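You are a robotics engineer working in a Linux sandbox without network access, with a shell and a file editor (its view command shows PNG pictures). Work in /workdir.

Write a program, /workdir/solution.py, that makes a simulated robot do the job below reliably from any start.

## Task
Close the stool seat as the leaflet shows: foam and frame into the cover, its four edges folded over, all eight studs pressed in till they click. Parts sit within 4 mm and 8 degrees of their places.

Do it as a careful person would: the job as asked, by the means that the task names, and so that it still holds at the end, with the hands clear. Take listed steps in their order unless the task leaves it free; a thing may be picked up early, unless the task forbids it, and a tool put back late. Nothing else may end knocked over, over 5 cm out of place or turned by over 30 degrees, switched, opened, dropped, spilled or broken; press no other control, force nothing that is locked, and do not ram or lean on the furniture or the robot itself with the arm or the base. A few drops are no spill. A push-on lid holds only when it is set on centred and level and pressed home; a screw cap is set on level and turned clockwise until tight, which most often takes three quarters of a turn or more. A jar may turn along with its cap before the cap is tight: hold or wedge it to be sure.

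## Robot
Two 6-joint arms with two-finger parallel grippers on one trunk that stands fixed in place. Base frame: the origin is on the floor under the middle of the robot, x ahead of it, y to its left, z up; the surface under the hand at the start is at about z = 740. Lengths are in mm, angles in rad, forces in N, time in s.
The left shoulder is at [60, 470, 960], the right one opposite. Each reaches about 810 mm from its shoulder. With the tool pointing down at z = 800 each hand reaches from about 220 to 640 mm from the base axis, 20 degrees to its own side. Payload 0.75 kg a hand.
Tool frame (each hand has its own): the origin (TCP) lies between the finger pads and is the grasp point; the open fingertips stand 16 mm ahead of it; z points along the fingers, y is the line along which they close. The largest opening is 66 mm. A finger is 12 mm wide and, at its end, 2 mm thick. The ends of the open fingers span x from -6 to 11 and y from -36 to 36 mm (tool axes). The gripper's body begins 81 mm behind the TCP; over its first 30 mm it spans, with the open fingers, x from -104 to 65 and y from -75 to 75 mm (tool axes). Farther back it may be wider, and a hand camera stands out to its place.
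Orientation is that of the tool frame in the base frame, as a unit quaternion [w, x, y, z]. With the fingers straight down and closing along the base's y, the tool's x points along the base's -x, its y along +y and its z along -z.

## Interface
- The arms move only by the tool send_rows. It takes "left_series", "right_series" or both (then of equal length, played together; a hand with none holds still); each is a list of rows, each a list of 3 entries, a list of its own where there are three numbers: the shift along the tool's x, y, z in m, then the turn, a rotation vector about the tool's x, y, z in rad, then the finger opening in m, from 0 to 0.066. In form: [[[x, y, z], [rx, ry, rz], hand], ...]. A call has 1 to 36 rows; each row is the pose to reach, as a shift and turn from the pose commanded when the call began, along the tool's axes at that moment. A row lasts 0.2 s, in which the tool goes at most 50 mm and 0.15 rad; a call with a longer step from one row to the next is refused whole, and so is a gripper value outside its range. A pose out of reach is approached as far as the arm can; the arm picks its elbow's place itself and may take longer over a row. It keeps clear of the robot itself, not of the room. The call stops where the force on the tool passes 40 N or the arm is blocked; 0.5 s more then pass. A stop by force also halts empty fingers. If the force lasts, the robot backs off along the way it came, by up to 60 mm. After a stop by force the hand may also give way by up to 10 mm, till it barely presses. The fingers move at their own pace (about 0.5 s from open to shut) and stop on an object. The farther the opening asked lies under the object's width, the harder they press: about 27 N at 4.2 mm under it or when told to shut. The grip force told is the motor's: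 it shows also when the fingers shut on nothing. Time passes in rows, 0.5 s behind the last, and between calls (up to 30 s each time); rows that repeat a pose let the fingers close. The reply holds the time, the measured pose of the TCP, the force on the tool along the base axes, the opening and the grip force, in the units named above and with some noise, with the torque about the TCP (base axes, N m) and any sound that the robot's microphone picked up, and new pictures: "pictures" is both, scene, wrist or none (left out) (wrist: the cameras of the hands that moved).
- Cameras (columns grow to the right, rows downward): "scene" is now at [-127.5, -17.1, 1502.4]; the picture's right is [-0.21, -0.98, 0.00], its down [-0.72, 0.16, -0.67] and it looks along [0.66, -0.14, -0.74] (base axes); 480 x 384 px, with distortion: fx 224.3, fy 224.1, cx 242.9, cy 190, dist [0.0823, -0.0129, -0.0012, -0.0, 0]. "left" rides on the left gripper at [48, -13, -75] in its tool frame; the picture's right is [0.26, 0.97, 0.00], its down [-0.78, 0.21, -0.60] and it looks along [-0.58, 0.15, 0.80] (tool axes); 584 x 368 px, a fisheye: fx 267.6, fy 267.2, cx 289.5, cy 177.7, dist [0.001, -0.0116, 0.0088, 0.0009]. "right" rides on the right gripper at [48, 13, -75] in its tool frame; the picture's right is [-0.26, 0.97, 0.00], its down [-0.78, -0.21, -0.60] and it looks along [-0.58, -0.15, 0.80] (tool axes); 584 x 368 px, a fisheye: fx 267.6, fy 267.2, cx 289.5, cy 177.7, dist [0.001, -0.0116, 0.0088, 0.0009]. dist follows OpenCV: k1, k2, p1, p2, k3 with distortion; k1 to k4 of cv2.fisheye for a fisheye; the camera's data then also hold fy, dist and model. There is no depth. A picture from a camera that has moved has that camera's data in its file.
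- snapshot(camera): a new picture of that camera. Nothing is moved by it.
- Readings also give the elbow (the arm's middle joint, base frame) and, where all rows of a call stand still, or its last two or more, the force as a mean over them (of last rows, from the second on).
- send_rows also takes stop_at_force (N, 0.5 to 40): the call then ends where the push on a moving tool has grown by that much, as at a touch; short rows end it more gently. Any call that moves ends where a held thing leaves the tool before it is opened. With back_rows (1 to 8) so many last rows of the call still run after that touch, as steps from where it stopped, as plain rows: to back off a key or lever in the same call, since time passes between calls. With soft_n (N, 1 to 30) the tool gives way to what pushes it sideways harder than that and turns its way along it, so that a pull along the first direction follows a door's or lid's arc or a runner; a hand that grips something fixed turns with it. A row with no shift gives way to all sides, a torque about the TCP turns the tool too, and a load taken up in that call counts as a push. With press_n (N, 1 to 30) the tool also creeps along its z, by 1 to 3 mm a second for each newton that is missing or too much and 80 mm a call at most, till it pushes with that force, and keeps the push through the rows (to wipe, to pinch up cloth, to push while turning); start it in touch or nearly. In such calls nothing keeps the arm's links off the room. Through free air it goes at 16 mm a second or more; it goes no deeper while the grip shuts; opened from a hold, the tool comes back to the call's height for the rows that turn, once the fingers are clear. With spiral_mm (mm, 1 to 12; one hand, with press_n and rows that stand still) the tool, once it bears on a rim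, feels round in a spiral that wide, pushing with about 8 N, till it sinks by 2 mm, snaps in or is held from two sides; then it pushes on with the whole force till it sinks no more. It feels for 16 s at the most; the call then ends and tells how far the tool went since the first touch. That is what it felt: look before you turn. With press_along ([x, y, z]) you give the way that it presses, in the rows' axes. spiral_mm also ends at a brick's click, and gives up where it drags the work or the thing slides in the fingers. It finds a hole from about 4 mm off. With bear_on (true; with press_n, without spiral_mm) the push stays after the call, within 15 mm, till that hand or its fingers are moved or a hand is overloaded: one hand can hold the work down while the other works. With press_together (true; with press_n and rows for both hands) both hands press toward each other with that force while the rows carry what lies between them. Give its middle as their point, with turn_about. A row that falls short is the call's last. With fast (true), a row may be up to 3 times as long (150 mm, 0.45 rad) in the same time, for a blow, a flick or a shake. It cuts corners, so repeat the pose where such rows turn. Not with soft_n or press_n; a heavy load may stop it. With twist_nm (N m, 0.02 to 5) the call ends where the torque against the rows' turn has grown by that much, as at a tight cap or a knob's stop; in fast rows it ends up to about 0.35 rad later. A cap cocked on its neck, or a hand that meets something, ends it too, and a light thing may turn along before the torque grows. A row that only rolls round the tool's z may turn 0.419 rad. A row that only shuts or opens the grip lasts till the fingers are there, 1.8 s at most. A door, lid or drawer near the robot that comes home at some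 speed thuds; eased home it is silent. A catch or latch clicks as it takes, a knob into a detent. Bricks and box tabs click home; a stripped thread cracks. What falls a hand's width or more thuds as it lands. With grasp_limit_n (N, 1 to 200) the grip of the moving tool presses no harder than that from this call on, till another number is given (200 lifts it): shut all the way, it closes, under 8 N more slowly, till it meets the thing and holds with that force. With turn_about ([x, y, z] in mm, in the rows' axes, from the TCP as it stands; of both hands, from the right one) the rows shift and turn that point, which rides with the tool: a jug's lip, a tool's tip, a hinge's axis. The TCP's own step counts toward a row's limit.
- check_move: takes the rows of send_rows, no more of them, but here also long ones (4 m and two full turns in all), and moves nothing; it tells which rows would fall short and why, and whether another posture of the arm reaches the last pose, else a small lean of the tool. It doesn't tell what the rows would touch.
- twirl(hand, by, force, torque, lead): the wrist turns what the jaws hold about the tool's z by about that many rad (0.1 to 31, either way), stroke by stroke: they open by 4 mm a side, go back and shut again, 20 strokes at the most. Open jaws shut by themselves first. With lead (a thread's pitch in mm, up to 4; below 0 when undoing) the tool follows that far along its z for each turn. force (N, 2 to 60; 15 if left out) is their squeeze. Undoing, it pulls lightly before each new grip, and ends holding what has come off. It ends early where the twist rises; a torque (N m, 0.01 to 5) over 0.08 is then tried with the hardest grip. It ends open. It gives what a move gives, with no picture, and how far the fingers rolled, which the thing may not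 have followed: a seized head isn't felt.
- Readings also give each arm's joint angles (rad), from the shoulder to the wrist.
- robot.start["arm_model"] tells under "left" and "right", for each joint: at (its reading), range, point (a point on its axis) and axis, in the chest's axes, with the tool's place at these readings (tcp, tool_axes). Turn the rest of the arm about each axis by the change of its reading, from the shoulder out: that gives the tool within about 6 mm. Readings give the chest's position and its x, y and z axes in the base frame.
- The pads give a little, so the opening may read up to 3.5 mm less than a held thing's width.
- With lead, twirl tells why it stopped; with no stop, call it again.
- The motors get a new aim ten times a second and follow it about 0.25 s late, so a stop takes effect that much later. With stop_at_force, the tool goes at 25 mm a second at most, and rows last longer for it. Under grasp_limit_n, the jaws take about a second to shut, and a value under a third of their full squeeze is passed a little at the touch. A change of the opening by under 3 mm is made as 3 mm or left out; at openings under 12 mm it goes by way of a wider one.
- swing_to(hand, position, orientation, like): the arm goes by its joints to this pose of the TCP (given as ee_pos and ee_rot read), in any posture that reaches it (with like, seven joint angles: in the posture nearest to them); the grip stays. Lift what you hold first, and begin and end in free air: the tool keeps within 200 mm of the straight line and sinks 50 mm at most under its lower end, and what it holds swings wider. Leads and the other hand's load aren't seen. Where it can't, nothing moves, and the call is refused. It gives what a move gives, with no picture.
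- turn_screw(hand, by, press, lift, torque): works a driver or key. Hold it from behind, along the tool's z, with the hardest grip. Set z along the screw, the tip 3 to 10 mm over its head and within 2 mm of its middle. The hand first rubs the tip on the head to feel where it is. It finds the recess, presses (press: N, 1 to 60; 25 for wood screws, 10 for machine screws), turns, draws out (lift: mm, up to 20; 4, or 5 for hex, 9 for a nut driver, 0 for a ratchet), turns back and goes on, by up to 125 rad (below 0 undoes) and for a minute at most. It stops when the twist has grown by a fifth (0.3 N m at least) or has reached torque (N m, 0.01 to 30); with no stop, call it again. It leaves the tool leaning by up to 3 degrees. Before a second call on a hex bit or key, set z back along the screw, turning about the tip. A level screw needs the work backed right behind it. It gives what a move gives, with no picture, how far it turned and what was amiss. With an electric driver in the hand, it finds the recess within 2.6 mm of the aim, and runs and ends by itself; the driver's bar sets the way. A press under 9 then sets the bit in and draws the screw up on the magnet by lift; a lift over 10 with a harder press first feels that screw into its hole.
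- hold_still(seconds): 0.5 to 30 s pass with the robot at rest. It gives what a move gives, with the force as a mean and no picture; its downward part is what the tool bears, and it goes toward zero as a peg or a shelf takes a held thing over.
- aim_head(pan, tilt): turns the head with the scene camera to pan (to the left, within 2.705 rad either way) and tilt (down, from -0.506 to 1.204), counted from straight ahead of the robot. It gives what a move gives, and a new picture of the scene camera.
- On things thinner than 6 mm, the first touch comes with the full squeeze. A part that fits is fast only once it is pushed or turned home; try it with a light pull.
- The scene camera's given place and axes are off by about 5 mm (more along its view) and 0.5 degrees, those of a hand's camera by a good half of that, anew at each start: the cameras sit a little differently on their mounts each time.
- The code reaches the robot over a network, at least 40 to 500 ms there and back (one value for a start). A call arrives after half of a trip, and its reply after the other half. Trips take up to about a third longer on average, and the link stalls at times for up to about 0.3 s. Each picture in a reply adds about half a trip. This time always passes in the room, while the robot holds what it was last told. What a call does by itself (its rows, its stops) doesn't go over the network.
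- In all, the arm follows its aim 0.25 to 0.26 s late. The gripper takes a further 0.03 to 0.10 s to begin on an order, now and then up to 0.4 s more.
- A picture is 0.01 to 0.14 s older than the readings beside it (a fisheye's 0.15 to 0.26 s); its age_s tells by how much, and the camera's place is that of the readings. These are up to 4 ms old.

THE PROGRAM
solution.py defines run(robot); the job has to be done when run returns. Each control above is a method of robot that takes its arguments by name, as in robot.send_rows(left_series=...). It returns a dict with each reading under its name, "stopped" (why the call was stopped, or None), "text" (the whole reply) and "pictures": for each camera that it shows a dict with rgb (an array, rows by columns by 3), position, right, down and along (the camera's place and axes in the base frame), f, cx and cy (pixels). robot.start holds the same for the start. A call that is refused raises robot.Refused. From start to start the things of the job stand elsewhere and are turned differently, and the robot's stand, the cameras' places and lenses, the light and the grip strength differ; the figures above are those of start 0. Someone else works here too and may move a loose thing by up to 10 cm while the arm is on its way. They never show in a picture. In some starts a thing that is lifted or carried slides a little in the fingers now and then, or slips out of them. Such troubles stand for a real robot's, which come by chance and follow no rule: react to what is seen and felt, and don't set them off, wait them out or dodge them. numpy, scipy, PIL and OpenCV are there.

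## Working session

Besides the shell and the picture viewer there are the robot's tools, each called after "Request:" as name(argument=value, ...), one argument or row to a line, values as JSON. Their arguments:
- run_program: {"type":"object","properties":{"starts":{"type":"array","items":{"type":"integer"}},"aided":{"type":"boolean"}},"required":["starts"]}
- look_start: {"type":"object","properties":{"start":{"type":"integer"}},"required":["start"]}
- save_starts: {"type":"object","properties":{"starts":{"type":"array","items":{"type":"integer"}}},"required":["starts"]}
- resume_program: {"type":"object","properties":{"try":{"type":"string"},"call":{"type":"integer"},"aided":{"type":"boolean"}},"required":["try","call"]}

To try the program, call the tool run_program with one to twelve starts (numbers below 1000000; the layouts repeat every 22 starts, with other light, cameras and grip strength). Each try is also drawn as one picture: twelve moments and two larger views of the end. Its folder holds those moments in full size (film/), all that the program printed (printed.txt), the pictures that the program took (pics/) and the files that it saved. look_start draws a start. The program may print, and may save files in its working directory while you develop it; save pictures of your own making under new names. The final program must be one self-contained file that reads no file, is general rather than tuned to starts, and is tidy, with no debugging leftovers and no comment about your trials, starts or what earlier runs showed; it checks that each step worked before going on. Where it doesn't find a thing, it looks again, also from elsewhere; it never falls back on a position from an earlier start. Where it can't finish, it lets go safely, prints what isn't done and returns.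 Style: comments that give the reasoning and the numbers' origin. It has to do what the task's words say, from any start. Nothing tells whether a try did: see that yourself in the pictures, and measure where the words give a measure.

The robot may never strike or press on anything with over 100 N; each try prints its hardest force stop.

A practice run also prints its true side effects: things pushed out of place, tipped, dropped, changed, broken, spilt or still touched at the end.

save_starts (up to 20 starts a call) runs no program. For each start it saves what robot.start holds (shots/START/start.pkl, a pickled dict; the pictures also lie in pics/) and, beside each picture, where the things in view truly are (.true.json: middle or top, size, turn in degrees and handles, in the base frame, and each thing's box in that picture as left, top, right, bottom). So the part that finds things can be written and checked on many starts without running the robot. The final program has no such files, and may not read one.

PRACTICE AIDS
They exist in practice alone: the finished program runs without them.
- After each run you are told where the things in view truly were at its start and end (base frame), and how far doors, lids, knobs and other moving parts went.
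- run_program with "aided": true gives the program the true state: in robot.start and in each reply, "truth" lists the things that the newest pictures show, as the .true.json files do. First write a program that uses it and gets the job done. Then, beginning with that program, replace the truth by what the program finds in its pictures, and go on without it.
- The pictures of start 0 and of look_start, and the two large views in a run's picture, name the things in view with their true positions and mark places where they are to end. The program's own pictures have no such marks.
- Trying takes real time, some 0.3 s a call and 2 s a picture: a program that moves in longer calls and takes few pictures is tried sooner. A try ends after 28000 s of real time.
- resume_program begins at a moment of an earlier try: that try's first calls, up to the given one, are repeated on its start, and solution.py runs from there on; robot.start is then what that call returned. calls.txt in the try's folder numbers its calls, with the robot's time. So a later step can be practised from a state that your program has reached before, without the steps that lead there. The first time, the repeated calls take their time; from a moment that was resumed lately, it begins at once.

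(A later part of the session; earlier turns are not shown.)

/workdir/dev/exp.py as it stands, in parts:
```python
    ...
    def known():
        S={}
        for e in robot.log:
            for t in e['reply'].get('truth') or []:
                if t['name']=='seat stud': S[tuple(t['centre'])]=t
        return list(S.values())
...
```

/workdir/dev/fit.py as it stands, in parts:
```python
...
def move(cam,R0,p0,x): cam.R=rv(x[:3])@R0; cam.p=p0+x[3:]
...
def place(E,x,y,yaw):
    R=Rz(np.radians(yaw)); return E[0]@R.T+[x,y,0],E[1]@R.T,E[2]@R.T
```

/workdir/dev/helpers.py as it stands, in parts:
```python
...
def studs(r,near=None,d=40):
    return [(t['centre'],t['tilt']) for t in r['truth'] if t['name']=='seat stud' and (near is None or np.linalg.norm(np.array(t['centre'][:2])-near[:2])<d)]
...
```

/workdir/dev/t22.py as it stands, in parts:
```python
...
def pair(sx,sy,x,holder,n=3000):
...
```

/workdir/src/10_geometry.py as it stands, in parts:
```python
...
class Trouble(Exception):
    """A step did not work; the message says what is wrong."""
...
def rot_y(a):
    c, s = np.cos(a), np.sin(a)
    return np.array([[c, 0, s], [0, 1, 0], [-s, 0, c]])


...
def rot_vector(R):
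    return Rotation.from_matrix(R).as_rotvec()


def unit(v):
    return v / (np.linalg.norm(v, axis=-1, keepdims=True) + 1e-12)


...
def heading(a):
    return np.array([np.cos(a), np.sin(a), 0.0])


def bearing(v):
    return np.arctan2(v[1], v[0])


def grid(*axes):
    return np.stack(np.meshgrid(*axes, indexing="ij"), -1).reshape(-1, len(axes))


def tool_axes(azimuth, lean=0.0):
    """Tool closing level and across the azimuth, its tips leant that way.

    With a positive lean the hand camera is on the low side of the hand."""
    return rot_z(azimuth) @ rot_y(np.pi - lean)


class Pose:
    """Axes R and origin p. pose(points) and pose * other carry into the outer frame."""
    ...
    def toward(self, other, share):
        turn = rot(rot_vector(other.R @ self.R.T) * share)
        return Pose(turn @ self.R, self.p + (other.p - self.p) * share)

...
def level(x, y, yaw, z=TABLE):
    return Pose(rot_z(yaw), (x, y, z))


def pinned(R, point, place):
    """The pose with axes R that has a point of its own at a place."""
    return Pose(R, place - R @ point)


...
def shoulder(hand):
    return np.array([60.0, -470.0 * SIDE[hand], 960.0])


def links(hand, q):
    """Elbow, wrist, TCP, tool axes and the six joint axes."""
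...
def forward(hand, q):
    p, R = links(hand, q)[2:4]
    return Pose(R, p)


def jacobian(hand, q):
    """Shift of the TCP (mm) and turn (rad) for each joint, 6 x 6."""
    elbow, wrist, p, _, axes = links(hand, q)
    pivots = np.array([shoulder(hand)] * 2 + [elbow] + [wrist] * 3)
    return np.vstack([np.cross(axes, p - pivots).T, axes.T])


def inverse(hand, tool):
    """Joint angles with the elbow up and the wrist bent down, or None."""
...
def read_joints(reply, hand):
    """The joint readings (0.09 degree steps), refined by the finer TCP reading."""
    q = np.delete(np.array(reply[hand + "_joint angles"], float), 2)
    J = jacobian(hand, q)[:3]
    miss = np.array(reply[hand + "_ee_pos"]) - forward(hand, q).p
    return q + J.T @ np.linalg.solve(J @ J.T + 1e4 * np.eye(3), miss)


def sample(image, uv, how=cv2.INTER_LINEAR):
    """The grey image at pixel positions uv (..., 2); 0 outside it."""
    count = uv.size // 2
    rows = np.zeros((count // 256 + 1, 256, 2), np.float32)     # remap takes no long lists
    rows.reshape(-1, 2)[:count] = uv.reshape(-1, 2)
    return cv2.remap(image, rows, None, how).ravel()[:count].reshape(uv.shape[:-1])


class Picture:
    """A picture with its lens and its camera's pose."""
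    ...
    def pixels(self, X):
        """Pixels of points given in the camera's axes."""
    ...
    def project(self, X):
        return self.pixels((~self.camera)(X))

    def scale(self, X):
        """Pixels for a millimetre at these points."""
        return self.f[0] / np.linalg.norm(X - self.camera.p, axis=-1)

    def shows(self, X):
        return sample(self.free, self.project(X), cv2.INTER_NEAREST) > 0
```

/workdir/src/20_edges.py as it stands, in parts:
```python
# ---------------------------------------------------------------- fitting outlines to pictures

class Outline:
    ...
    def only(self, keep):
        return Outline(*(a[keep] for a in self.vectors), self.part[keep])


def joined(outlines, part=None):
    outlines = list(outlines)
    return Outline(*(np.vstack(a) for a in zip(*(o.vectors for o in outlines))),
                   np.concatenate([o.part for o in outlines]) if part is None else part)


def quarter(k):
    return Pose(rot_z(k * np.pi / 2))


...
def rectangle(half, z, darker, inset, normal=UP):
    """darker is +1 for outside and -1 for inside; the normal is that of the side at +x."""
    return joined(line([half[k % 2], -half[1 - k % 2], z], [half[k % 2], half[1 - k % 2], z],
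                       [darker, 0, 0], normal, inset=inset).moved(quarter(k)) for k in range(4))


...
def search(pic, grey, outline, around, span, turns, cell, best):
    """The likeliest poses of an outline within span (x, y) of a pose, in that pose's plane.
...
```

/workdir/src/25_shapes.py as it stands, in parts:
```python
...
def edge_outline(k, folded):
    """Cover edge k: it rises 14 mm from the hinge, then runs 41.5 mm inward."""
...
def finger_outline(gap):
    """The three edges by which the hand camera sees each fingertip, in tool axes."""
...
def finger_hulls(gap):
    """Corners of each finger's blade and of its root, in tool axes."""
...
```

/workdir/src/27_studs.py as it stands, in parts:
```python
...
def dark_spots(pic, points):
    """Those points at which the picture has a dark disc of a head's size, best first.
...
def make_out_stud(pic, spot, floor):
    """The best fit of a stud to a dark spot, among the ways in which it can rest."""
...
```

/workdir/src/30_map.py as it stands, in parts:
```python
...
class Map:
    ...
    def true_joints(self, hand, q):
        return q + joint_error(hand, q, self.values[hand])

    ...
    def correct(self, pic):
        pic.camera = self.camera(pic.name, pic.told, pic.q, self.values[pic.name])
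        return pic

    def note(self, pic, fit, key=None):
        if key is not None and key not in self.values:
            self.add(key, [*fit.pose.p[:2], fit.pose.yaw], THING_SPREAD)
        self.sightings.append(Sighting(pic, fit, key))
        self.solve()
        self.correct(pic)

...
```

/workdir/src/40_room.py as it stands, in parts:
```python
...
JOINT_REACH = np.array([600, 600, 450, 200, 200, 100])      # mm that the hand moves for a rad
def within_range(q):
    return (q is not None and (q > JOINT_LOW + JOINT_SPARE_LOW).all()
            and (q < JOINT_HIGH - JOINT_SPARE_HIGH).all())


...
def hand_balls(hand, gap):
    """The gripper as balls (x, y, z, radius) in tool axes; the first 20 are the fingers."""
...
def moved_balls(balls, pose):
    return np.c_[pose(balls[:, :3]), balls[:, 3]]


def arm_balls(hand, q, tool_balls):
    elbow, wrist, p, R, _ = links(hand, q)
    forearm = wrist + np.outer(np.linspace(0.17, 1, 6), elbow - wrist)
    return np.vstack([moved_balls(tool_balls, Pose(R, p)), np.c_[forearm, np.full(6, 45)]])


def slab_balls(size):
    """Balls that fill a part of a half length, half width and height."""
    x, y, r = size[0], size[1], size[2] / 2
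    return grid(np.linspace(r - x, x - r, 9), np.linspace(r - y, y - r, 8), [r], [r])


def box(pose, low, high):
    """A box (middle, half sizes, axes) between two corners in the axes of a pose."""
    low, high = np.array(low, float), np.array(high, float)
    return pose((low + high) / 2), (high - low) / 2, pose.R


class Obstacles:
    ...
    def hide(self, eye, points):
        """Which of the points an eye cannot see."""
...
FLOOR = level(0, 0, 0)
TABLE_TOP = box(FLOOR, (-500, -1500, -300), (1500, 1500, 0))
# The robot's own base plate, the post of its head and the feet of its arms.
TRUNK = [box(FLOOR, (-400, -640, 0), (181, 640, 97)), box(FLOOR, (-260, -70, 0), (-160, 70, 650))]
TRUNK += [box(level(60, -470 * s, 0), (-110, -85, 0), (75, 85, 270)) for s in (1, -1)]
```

```bash
cd /workdir; sed -i 's/box(FLOOR, (-260, -70, 0), (-160, 70, 650))/box(FLOOR, (-260, -70, 0), (-60, 70, 560))/' src/40_room.py
cat > src/50_arm.py <<'EOF'
# ---------------------------------------------------------------- moving an arm

# N m per rad, from the force read against how far a command lay beyond the table.
STIFFNESS = np.array([220.0, 220.0, 220.0, 60.0, 60.0, 60.0])


def friction_lag(hand, q, way):
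    """By how much each joint rests off its command after moving that way (+1, -1).

    Measured in free air. The shoulder's friction grows with the lever of the hand's weight."""
    _, wrist, _, R, _ = links(hand, q)
    lever = np.hypot(*(wrist + 90 * R[:, 2] - shoulder(hand))[:2]) / 1000
    falling = np.array([0.17, 0.2 + 4.7 * lever, 0.65, 0.2, 0.4, 0.2])
    rising = np.array([-0.17, 0.25, -0.05, -0.2, -0.1, -0.2])
    return (rising + falling + way * (rising - falling)) / 2 * DEG


class Arm:
    """Moves one arm in true coordinates, making up for its errors and its friction."""

    def __init__(self, robot, hand, chart):
        self.robot, self.hand, self.map = robot, hand, chart
        self.gap = 66.0
        self.holds, self.held = None, None      # the name of its load, and that's pose in tool axes
        self.snaps = 0                          # how many have been heard
        self.take(robot.start)
        self.aim = self.read.copy()             # the joints as last commanded
        self.way = np.zeros(6)                  # how each joint last moved
        self.sag = np.zeros(6)                  # lag beyond the friction's, as under a load

    def take(self, reply):
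        self.reply = reply
        self.read = read_joints(reply, self.hand)
        self.width = reply[self.hand + "_finger_gap"]
        self.force = np.array(reply[self.hand + "_force"], float)
        self.snaps += "snap" in str(reply.get("heard"))

    @property
    def q(self):
        return self.map.true_joints(self.hand, self.read)

    @property
    def pose(self):
        return forward(self.hand, self.q)

    def balls(self):
        """The hand and its load, in tool axes."""
        balls = hand_balls(self.hand, max(self.gap, self.width))
        if self.holds:
            load = STUD_BALLS if self.holds == "stud" else slab_balls(SIZES[self.holds])
            balls = np.vstack([balls, moved_balls(load, self.held)])
        return balls

    def joints(self, tool):
        q = inverse(self.hand, tool)
        if q is None:
            raise Trouble("a place is out of the %s arm's reach" % self.hand)
        return q

    def send(self, aims, **options):
        """Plays commanded joint angles as rows."""
        steps = []
        for a, b in zip([self.aim] + aims, aims):       # a row may go 50 mm and 0.15 rad
            size = forward(self.hand, a).apart(forward(self.hand, b), 333) / 45
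            steps += list(np.linspace(a, b, int(size) + 2)[1:])
        for first in range(0, len(steps), 36):
            part, origin = steps[first:first + 36], ~forward(self.hand, self.aim)
            rows = [[(step.p / 1000).tolist(), rot_vector(step.R).tolist(), self.gap / 1000]
                    for step in (origin * forward(self.hand, a) for a in part)]
            self.take(self.robot.send_rows(**{self.hand + "_series": rows}, **options))
            self.aim = self.read.copy() if self.reply["stopped"] else part[-1].copy()
            if self.holds and self.width < 8:           # all that is carried is over 14 mm wide
                lost, self.holds = self.holds, None
                raise Trouble("the %s has slipped out of the fingers" % lost)
            if self.reply["stopped"]:
                raise Trouble("the %s arm was stopped: %s" % (self.hand, self.reply["stopped"]))

    def resync(self):
        """Rows count from the last command, which is known for sure only after a swing."""
        tool = forward(self.hand, self.aim)
        x, y, z, w = Rotation.from_matrix(tool.R).as_quat()
        self.take(self.robot.swing_to(hand=self.hand, position=tool.p.tolist(), orientation=[w, x, y, z],
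                                      like=np.insert(self.aim, 2, 0).tolist()))
        self.sag[:] = 0

    def grip(self, gap):
        """Sets the fingers, letting go of any load, and tells where they stop."""
        self.holds = None
        if gap != self.gap:
            self.gap = float(gap)
            self.send([self.aim] * 3)
        return self.width

    def follow(self, path, pace=28.0, free=True):
        """Leads the joints along a path of true angles, at `pace` mm a row.

        A joint stays put while its command lies within its friction band, so each
        command stands at that end of the band towards which the joint is to move.
        What lag is left in free air is made up for in the next move."""
        goals = np.array([self.read] + [self.map.read_joints(self.hand, q) for q in path])
        moves = np.array([jacobian(self.hand, (a + b) / 2) @ (b - a) for a, b in zip(goals, goals[1:])])
        lengths = np.maximum(np.linalg.norm(moves[:, :3], axis=1), 330 * np.linalg.norm(moves[:, 3:], axis=1))
        along = np.r_[0, np.cumsum(lengths + 1e-6)]
        count = int(along[-1] / pace) + 1
        speeds = np.r_[0.35, 0.7, np.ones(count - 1), 0.7, 0.35] if along[-1] > 12 else np.ones(count)
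        before, aim, aims = self.read, self.aim, []
        for s in np.cumsum(speeds) / speeds.sum() * along[-1]:
            goal = np.array([np.interp(s, along, g) for g in goals.T])
            moving = np.abs(goal - before) > 0.03 * DEG
            self.way = np.where(moving, np.sign(goal - before), self.way)
            before = np.where(moving, goal, before)
            aim = np.where(moving, goal - friction_lag(self.hand, goal, self.way) - self.sag, aim)
            aims.append(aim)
        moved = np.abs(aim - self.aim) > 1e-9
        self.send(aims)
        if free:
            lag = self.read - self.aim - friction_lag(self.hand, self.read, self.way)
            self.sag += moved * (0.3 if along[-1] > 100 else 0.7) * (lag - self.sag)

    def go(self, *tools, pace=15.0, free=True):
        """Moves the tool in straight lines from pose to pose."""
        path = []
        for a, b in zip((self.pose,) + tools, tools):
            path += [self.joints(a.toward(b, s)) for s in np.linspace(0, 1, int(a.apart(b, 170) / 10) + 2)[1:]]
        self.follow(path, pace, free)

    def settle(self, tool, within=1.0, point=TIP, lever=80.0):
        """Corrects in free air until a point of the tool is that near its place.

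        A turn counts as the shift at the lever's end. Joints are moved on the way
        they last went, where that will do, since turning one back is less exact."""
        for _ in range(5):
            now = self.pose
            miss = np.r_[tool(point) - now(point), lever * rot_vector(tool.R @ now.R.T)]
            if np.linalg.norm(miss * [1, 1, 0.6, 0.6, 0.6, 0.6]) < within:
                break
            J = jacobian(self.hand, self.q)
            J = np.vstack([J[:3] + np.cross(J[3:].T, now.R @ point).T, lever * J[3:]]) * DEG
            way = np.where(self.way == 0, 1, self.way)
            costs = np.diag(np.r_[np.full(6, 0.4), 1.5, 4, 2.5, 1.2, 1.2, 0.8])
            on_back = nnls(np.vstack([np.c_[J * way, -J * way], costs]), np.r_[miss, np.zeros(12)])[0]
            self.follow([self.q + way * (on_back[:6] - on_back[6:]) * DEG], 6)

    def reach(self, tool, pace=12.0, **options):
        self.go(tool, pace=pace)
        self.settle(tool, **options)

    def nudge(self, shift):
        """Shifts the command itself, which in contact changes the push."""
        self.send(list(np.linspace(self.aim, self.joints(forward(self.hand, self.aim) + shift), 3)[1:]))

    def push(self, force):
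        """Adds a force (N) at the fingertips, by winding each joint up as far as that takes."""
        J = jacobian(self.hand, self.q)
        step = (J[:3].T + np.cross(J[3:].T, self.pose.R @ TIP)) @ force / 1000 / STIFFNESS
        self.send([self.aim + step / 2, self.aim + step])

    def look(self, margin=4):
        """A picture from the hand at rest, with the fingers masked."""
        self.send([self.aim] * 2, pictures="wrist")
        pic = Picture(self.hand, self.reply["pictures"][self.hand])
        pic.q, pic.gap = self.read, self.width
        return self.mask(self.map.correct(pic), margin)

    def mask(self, pic, margin):
        pic.free = np.zeros_like(pic.free)
        cv2.circle(pic.free, tuple(int(c) for c in pic.c), 272, 1, -1)      # the fisheye's disc
        for hull in finger_hulls(pic.gap):
            edges = np.concatenate([np.linspace(a, b, 5) for a, b in itertools.combinations(hull, 2)])
            uv = pic.pixels((~self.map.seat(self.hand))(edges))
            cv2.fillConvexPoly(pic.free, cv2.convexHull(np.round(uv).astype(np.int32)), 0)
        pic.free = cv2.erode(pic.free, cv2.getStructuringElement(cv2.MORPH_ELLIPSE, (2 * margin + 1,) * 2))
        return pic


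EOF
cat > src/60_cell.py <<'EOF'
# ---------------------------------------------------------------- the workplace

VIEW = unit(np.array([-0.33, 0.0, 0.94]))       # the middle of the view past the open fingers
# Where the things can be: the middle and the reach of the field, and the turns (degrees).
BETWEEN = level(420, 0, 0), (190, 640), range(0, 180, 5)        # the base plate and the leaflet
FIELDS = {"cover": BETWEEN, "foam": BETWEEN, "frame": BETWEEN,
          "leaflet": (level(690, 0, 0), (190, 320), range(-25, 25, 5)),
          "block left": (level(600, 300, 0), (180, 220), range(0, 180, 6)),
          "block right": (level(600, -380, 0), (180, 220), range(0, 180, 6))}
PARTS = ("cover", "foam", "frame")


def kind(name):
    return name.split()[0]


class Stud:
    """A loose stud, or a dark spot that may be one."""

    def __init__(self, pose, sure):
        self.pose, self.sure = pose, sure


class Cell:
    """The robot and what it knows of the things around it."""

    def __init__(self, robot):
        self.robot = robot
        self.map = Map(robot.start)
        self.arms = {hand: Arm(robot, hand, self.map) for hand in SIDE}
        self.things = {}                # each thing's pose, as last seen
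        self.inside = []                # the parts that are in the cover
        self.frame_seat = Pose(p=SEATS["frame"] * UP)       # the frame's pose in the cover's axes
        self.folded = set()             # the cover's edges that are
        self.studs = []                 # those that are loose
        self.filled = set()             # the holes that have a stud
        self.wall = -560.0              # until it is seen
        self.random = np.random.default_rng(0)

    def other(self, arm):
        return self.arms["left" if arm.hand == "right" else "right"]

    # ------------------------------------------------------------ what is in the way

    def boxes(self, name):
        pose = self.things[name]
        if name == "leaflet":       # the board, and the stand behind it
            return [box(pose * Pose(rot_y(30 * DEG)), (-3, -211, 0), (8, 211, 303)),
                    box(pose, (100, -211, 0), (200, 211, 170))]
        if name != "cover":
            x, y, z = SIZES[kind(name)]
            return [box(pose, (-x, -y, 0), (x, y, z))]
        framed = "frame" in self.inside
        found = [box(pose, (-HINGE[0], -HINGE[1], 0), (*HINGE, SEATS["frame"] + 2 if self.inside else 4))]
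        for k in range(4):
            side, out, half = pose * quarter(k), HINGE[k % 2], HINGE[1 - k % 2]
            top = SEAT_TOP if k in self.folded else FRAME_TOP if framed else RIM
            found.append(box(side, (WINDOW[k % 2] if framed else out - 3, -half, 0), (out, half, top)))
            if k not in self.folded:
                found.append(box(side * Pose(rot_y(OPEN), (out, 0, RIM)), (-42, 6 - half, 12), (0, half - 6, 18)))
        return found

    def obstacles(self, arm=None, without=()):
        """All that an arm has to keep clear of, the other arm included."""
        boxes = TRUNK + [box(FLOOR, (-500, -2000, 0), (2000, self.wall, 1500))]
        boxes += [] if "table" in without else [TABLE_TOP]
        boxes += [b for name in self.things if name not in without for b in self.boxes(name)]
        balls = [arm_balls(a.hand, a.q, a.balls()) for a in self.arms.values()
                 if a is not arm and a not in without]
        if "studs" not in without:
            balls += [moved_balls(STUD_BALLS, stud.pose) for stud in self.studs if stud not in without]
            balls += [np.r_[self.things["cover"](HOLES[k] + SUNK * UP), 10.5] for k in self.filled]
        return Obstacles(boxes, balls)

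    def floor(self, points):
        """The height of what a stud would rest on at these places."""
        z = np.full(len(points), TABLE)
        for name, pose in self.things.items():
            apart = np.abs((~pose)(points)[:, :2])
            if kind(name) == "block":
                z[(apart < SIZES["block"][:2]).all(1)] += SIZES["block"][2]
            elif name == "cover":
                z[(apart < HINGE).all(1)] = TABLE + SEAT_TOP
                z[(apart < WINDOW).all(1)] = TABLE + SEATS["frame"] + 2
        return z

    # ------------------------------------------------------------ going places

    def cost(self, arm, tools, balls, obstacles, margin=8.0, finger_margin=None):
        """How awkward and tight some tool poses are for an arm; infinite where one won't do."""
        path = []
        for tool in tools:
            path.append(inverse(arm.hand, tool))
            if not within_range(path[-1]):
                return np.inf
        spare = np.inf
        for q in path:
            gaps = obstacles.gaps(arm_balls(arm.hand, q, balls)) - margin
            gaps[:20] += 0 if finger_margin is None else margin - finger_margin
            spare = min(spare, gaps.min())
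            if spare < 0:
                return np.inf
        return max(map(awkward, path)) + 2 / (1 + spare)

    def travel(self, arm, tool, without=()):
        """Goes to a pose by the shortest of some routes that keep clear."""
        obstacles, balls = self.obstacles(arm, without), arm.balls()

        def clearance(q):
            return obstacles.gaps(arm_balls(arm.hand, q, balls)).min()

        def clear(a, b):
            """20 mm are kept for lag and corner cutting, less only near a tight end."""
            for q in np.linspace(a, b, int(np.abs((b - a) * JOINT_REACH).sum() / 18) + 2)[::-1]:
                away = [np.abs((q - end) * JOINT_REACH).sum() for end in (start, goal)]
                if clearance(q) < min(20, *(c - 1 + 0.1 * d for c, d in zip(at_ends, away))):
                    return False
            return True

        start, goal = arm.q, arm.joints(tool)
        at_ends = clearance(start), clearance(goal)
        for route in self.routes(arm.hand, start, goal):
            if all(clear(a, b) for a, b in zip(route, route[1:])):
                return arm.follow([q for a, b in zip(route, route[1:]) for q in np.linspace(a, b, 9)[1:]], 32)
        raise Trouble("no clear way for the %s arm" % arm.hand)

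    def routes(self, hand, start, goal):
        """The direct way, ways with the ends lifted or drawn back, then ways round at random."""
        def off(q, up, back):
            tool = forward(hand, q)
            return inverse(hand, tool + (up * UP - back * heading(bearing(tool.p - shoulder(hand)))))

        yield [start, goal]
        shifts = [(0, 0), (50, 0), (60, 60), (130, 30), (130, 130), (220, 100)]
        pairs = sorted(itertools.product(shifts, shifts), key=np.sum)[1:]
        lifted = [[start, off(start, *a), off(goal, *b), goal] for a, b in pairs]
        lifted = [route for route in lifted if all(q is not None for q in route)]
        yield from lifted
        for _ in range(300 if lifted else 0):
            route = lifted[self.random.integers(len(lifted))]
            via = (route[1] + route[2]) / 2 + self.random.normal([0, -0.3, 0, 0, 0, 0], 0.35)
            if within_range(via):
                yield route[:2] + [via] + route[2:]

    def park(self, *arms):
        """In front of its shoulder and high, an arm hides little from the head's camera."""
        for arm in arms or self.arms.values():
            tool = Pose(tool_axes(0), [330, -440 * SIDE[arm.hand], 1010])
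            if arm.pose.apart(tool, 100) > 50:
                self.travel(arm, tool)

    def views(self, arm, target, distances, count, leans=(-30, 40), margin=30):
        """Random tool poses, in reach and in the clear, from which the camera looks at a point."""
        obstacles, balls, seat = self.obstacles(arm), arm.balls(), self.map.seat(arm.hand)
        for _ in range(count):
            turn, lean, tip, distance = self.random.uniform(*zip((-100, 100), leans, (-25, 25), distances))
            R = tool_axes(bearing(target - shoulder(arm.hand)) + turn * DEG, lean * DEG) @ rot(tip * DEG * OUT)
            tool = pinned(R, seat.p + distance * VIEW, target)
            if self.cost(arm, [tool], balls, obstacles, margin) < np.inf:
                yield tool

    def in_view(self, arm, tool, points, obstacles):
        """Which points the hand's camera would show clear of the fingers and of obstacles."""
        camera = tool * self.map.seat(arm.hand)
        X = unit((~camera)(points))
        # The picture spans 60 degrees aside and 35 upward; the fingers begin 8 above its middle.
        shown = (X[:, 2] > 0.6) & (X[:, 1] > -0.55) & ((X[:, 1] < -0.14) | (np.abs(X[:, 0] + 0.05) < 0.22))
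        shown[shown] = ~obstacles.hide(camera.p, points[shown])
        return shown

    # ------------------------------------------------------------ seeing the parts

    def outline(self, name):
        if name != "cover":
            return OUTLINES[kind(name)]
        parts = [edge_outline(k, k in self.folded) for k in range(4)]
        if "frame" in self.inside:      # its holes lie under the edges, so only its window counts
            parts.append(joined([rectangle(WINDOW, 20, -1, 8)], INSIDE).moved(self.frame_seat))
        return joined(parts)

    def fit(self, pic, name, around, span, turns, degrees=0.7, outline=None):
        """Searches a picture for a thing around a pose. Gives the best fit, if that is good."""
        outline = outline or self.outline(name)
        grey = pic.rgb @ np.float32(COLOURS.get(kind(name), (1, 0, 0)))
        hiding = self.obstacles(self.arms.get(pic.name), (name, "table", "studs"))
        loose = INSIDE if name == "cover" and "frame" in self.inside and pic.fisheye else None
        if pic.fisheye:
            cell, tries, reaches, mm, tilt = 4.0, 3, (12, 8, 5, 3, 2, 2), 6 * degrees, degrees
        else:       # from the head, height and tilt cannot be told
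            cell, tries, reaches, mm, tilt = 6.0, 6, (4, 3, 2, 2), [6, 6, 0.3], 0.03
        best = None
        for guess in search(pic, grey, outline, around, span, np.array(turns) * DEG, cell, tries):
            shown = outline.only(~hiding.hide(pic.camera.p, guess(outline.points + UP)))
            if len(shown.points) < 20:
                continue
            fit = Fit(pic, grey, shown, guess, reaches, mm, [tilt, tilt, 2], loose=loose)
            if best is None or fit.count > best.count:
                best = fit
            if pic.fisheye and fit.share > 0.85:
                break
        enough = (0.2 if pic.fisheye else 0.3) * len(outline.points)
        return best if best and best.share > 0.6 and best.count > enough else None

    def enter(self, name, fit):
        """Takes a thing's pose from a fit. The parts look the same when turned half round."""
        half_turn = name == "cover" and fit.pose.yaw < 0
        self.things[name] = fit.pose * quarter(2 * half_turn)
        if len(fit.x) > 7 and (fit.good & (fit.part == INSIDE)).sum() > 20:
            self.frame_seat = level(*fit.x[7:], 0) * self.frame_seat

    def resting(self, name):
        """A thing's last pose, made level on the table again."""
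        pose = self.things[name]
        return level(*pose.p[:2], pose.yaw)

    def sight(self, pic, name, span=16):
        """Updates a thing from a hand picture, if it is within span of where it was."""
        turn = min(span // 15 * 3, 15)
        fit = self.fit(pic, name, self.resting(name), (span, span), range(-turn, turn + 1, 3))
        if fit:
            self.enter(name, fit)
        return fit

    def overview(self):
        return self.map.correct(Picture("scene", self.robot.snapshot(camera="scene")["pictures"]["scene"]))

    def locate(self, *names):
        """Finds things anew: from the head, else with the arms out of its way, else from a hand."""
        pic = self.overview()
        for name in names:
            fit = self.fit(pic, name, *FIELDS[name])
            if not fit:
                self.park()
                pic = self.overview()
                fit = self.fit(pic, name, *FIELDS[name]) or self.seek(name)
            self.enter(name, fit)

    def seek(self, name):
        """Looks along a thing's field from high above, with the hands that are free."""
        field, span, turns = FIELDS[name]
        for y in sorted(np.arange(-480, 481, 160), key=lambda y: abs(y - self.things.get(name, field).p[1])):
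            arm, around = self.arms["left" if y > 0 else "right"], field + [0, y - field.p[1], 0]
            tool = None if arm.holds else next(self.views(arm, around.p, (380, 450), 300, margin=80), None)
            if tool:
                self.travel(arm, tool)
                fit = self.fit(arm.look(), name, around, (span[0], 110), turns, degrees=3)
                if fit:
                    return fit
        raise Trouble("the %s is not to be seen" % name)

    def confirm(self, arm, name, within=12.0):
        """Looks at a thing from where the hand is. A plan made for another place is given up."""
        before, pic = self.things[name], arm.look()
        fit = self.sight(pic, name)
        if not fit or self.things[name].apart(before, 150) > within:
            raise Trouble("the %s is not where it was" % name)
        return fit

    def see_wall(self, pic):
        """The wall on the right is where the table's colour ends."""
        ys = np.arange(-540, -860, -4.0)
        points = grid(np.arange(250, 850, 10.0), ys, [TABLE])
        tint = sample(np.log((pic.rgb[..., 2] + 5) / (pic.rgb[..., 1] + 5)), pic.project(points))
        tint[self.obstacles(without=("table",)).hide(pic.camera.p, points + [0, 0, 1]) & (points[:, 1] > self.wall)] = np.nan
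        profile = np.median(np.nan_to_num(tint).reshape(-1, len(ys)), 0)
        return ys, profile

    # ------------------------------------------------------------ seeing the studs

    def note_studs(self, pic, reach=340):
        """Replaces what is known of the studs by what a hand picture shows within reach."""
        def plain(points):
            """Whether a head at each point would show whole."""
            uv, rim = pic.project(points)[:, None], 11 * pic.scale(points)[:, None, None] * RING
            shown = sample(pic.free, uv + rim, cv2.INTER_NEAREST).all(1) & (pic.f[0] < reach * pic.scale(points))
            shown[shown] = ~hiding.hide(pic.camera.p, points[shown])
            return shown

        hiding = self.obstacles(self.arms[pic.name], ("studs",))
        points = grid(np.arange(190, 860, 2.0), np.arange(self.wall + 10, 500, 2.0), [0.0])
        points = points[np.linalg.norm(points[:, :2] - pic.camera.p[:2], axis=1) < reach]
        points[:, 2] = self.floor(points) + 15
        seated = self.things["cover"](HOLES[sorted(self.filled)] + SUNK * UP)
        found = []
        for spot, share in itertools.islice(dark_spots(pic, points[pic.shows(points)]), 25):
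            if plain(spot[None])[0] and not (cdist([spot], seated) < 16).any():
                fit = make_out_stud(pic, spot, spot[2] - 15)
                if fit.score > 22:
                    found.append((fit.score, Stud(fit.pose, True)))
                elif share > 0.7:
                    found.append((0, Stud(Pose(p=spot), False)))
        new = []
        for _, stud in sorted(found, key=lambda pair: -pair[0]):    # two heads are at least 17 mm apart
            if all(np.linalg.norm(stud.pose.p - s.pose.p) > 15 for s in new):
                new.append(stud)
        self.studs = new + [old for old in self.studs if not plain(old.pose.p[None])[0]
                            and all(np.linalg.norm(old.pose.p - s.pose.p) > 15 for s in new)]
        return new

    def sweep(self, wanted, views):
        """Looks over the table, each time at most of what is still unseen, until enough studs are known."""
        points = grid(np.arange(215, 830, 30.0), np.arange(self.wall + 30, 480, 30.0), [0.0])
        points[:, 2] = self.floor(points) + 12
        weights = np.where(points[:, 0] > 480, 1, 0.2)      # they are laid out behind the parts
        for _ in range(views):
            if sum(stud.sure for stud in self.studs) >= wanted or not weights.any():
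                return
            options = []
            for arm in (a for a in self.arms.values() if not a.holds):
                hiding = self.obstacles(arm, ("studs",))
                for target in points[self.random.choice(len(points), 40, p=weights / weights.sum())]:
                    for tool in self.views(arm, target, (220, 280), 6, (-5, 35)):
                        near = np.linalg.norm(points - tool(self.map.seat(arm.hand).p), axis=1) < 325
                        options.append((self.in_view(arm, tool, points, hiding) & near, arm, tool))
            if options:
                shown, arm, tool = max(options, key=lambda option: weights[option[0]].sum())
                weights[shown] = 0
                arm.grip(66)
                self.travel(arm, tool)
                self.note_studs(arm.look())

    # ------------------------------------------------------------ the first look round

    def survey(self):
        """Finds the things from the head, calibrates each arm by them, and looks for the studs."""
        self.robot.aim_head(pan=0.0, tilt=0.85)
        for arm in self.arms.values():
            arm.grip(66)
            self.park(arm)
            arm.resync()
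        self.locate(*PARTS, "leaflet")
        self.see_blocks(self.overview())
        for arm in self.arms.values():
            self.calibrate(arm)
        pic = self.overview()
        self.locate(*PARTS, "leaflet")
        self.see_blocks(pic)
        self.sweep(len(HOLES), 6)

    def see_blocks(self, pic):
        for name in ("block left", "block right"):
            fit = self.fit(pic, name, *FIELDS[name])
            if fit:
                self.enter(name, fit)

    def see_fingers(self, pic):
        """The fingertips in the picture tell how the camera sits on the hand."""
        tool = pic.camera * ~self.map.seat(pic.name)
        fits = [Fit(pic, pic.rgb[..., 0], finger_outline(pic.gap), tool * Pose(p=shift), (14, 10, 6, 4, 2, 2),
                    3, 0.3, free=np.ones_like(pic.free))
                for shift in np.vstack([np.zeros(3), 3.5 * np.eye(3), -3.5 * np.eye(3)])]
        best = max(fits, key=lambda fit: fit.count)
        if best.count > 0.9 * len(best.seen):
            self.map.note(pic, best)
        return best.count > 0.9 * len(best.seen)

    def calibrate(self, arm, count=8):
        """Looks at the two nearest parts from postures that differ as much as may be."""
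        near = sorted(PARTS, key=lambda name: np.linalg.norm(self.things[name].p - shoulder(arm.hand)))[:2]
        # The arm may as yet be 40 mm from where it is read.
        choices = [[arm.joints(tool) for tool in self.views(arm, self.things[name](40 * UP), (220, 330), 300,
                                                             (-30, 25), 60)] for name in near]
        picked = [arm.q]
        for k in range(count):
            picked.append(max(choices[k % 2] or choices[0], key=lambda q: np.linalg.norm(
                (picked - q) * [2, 2, 1.5, 1, 1.3, 0.7], axis=1).min()))
        del picked[0]
        fingers = 0
        for k in range(count):
            self.travel(arm, forward(arm.hand, picked.pop(np.abs(picked - arm.q).max(1).argmin())))
            pic = arm.look()
            fingers += fingers < 2 and self.see_fingers(pic)
            for name in near:
                arm.mask(pic, 5 if fingers else 20)
                if pic.shows(self.things[name](self.outline(name).points)).mean() > 0.45:
                    span, turn = (60, 12) if k < 3 else (24, 6)
                    fit = self.fit(pic, name, self.resting(name), (span, span), range(-turn, turn + 1, 3), 3)
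                    if fit and fit.count > 0.3 * len(fit.seen):
                        self.map.note(pic, fit, name)
                        self.things[name] = level(*self.map.values[name])
        self.park(arm)


EOF
```

```text
(no output)
```

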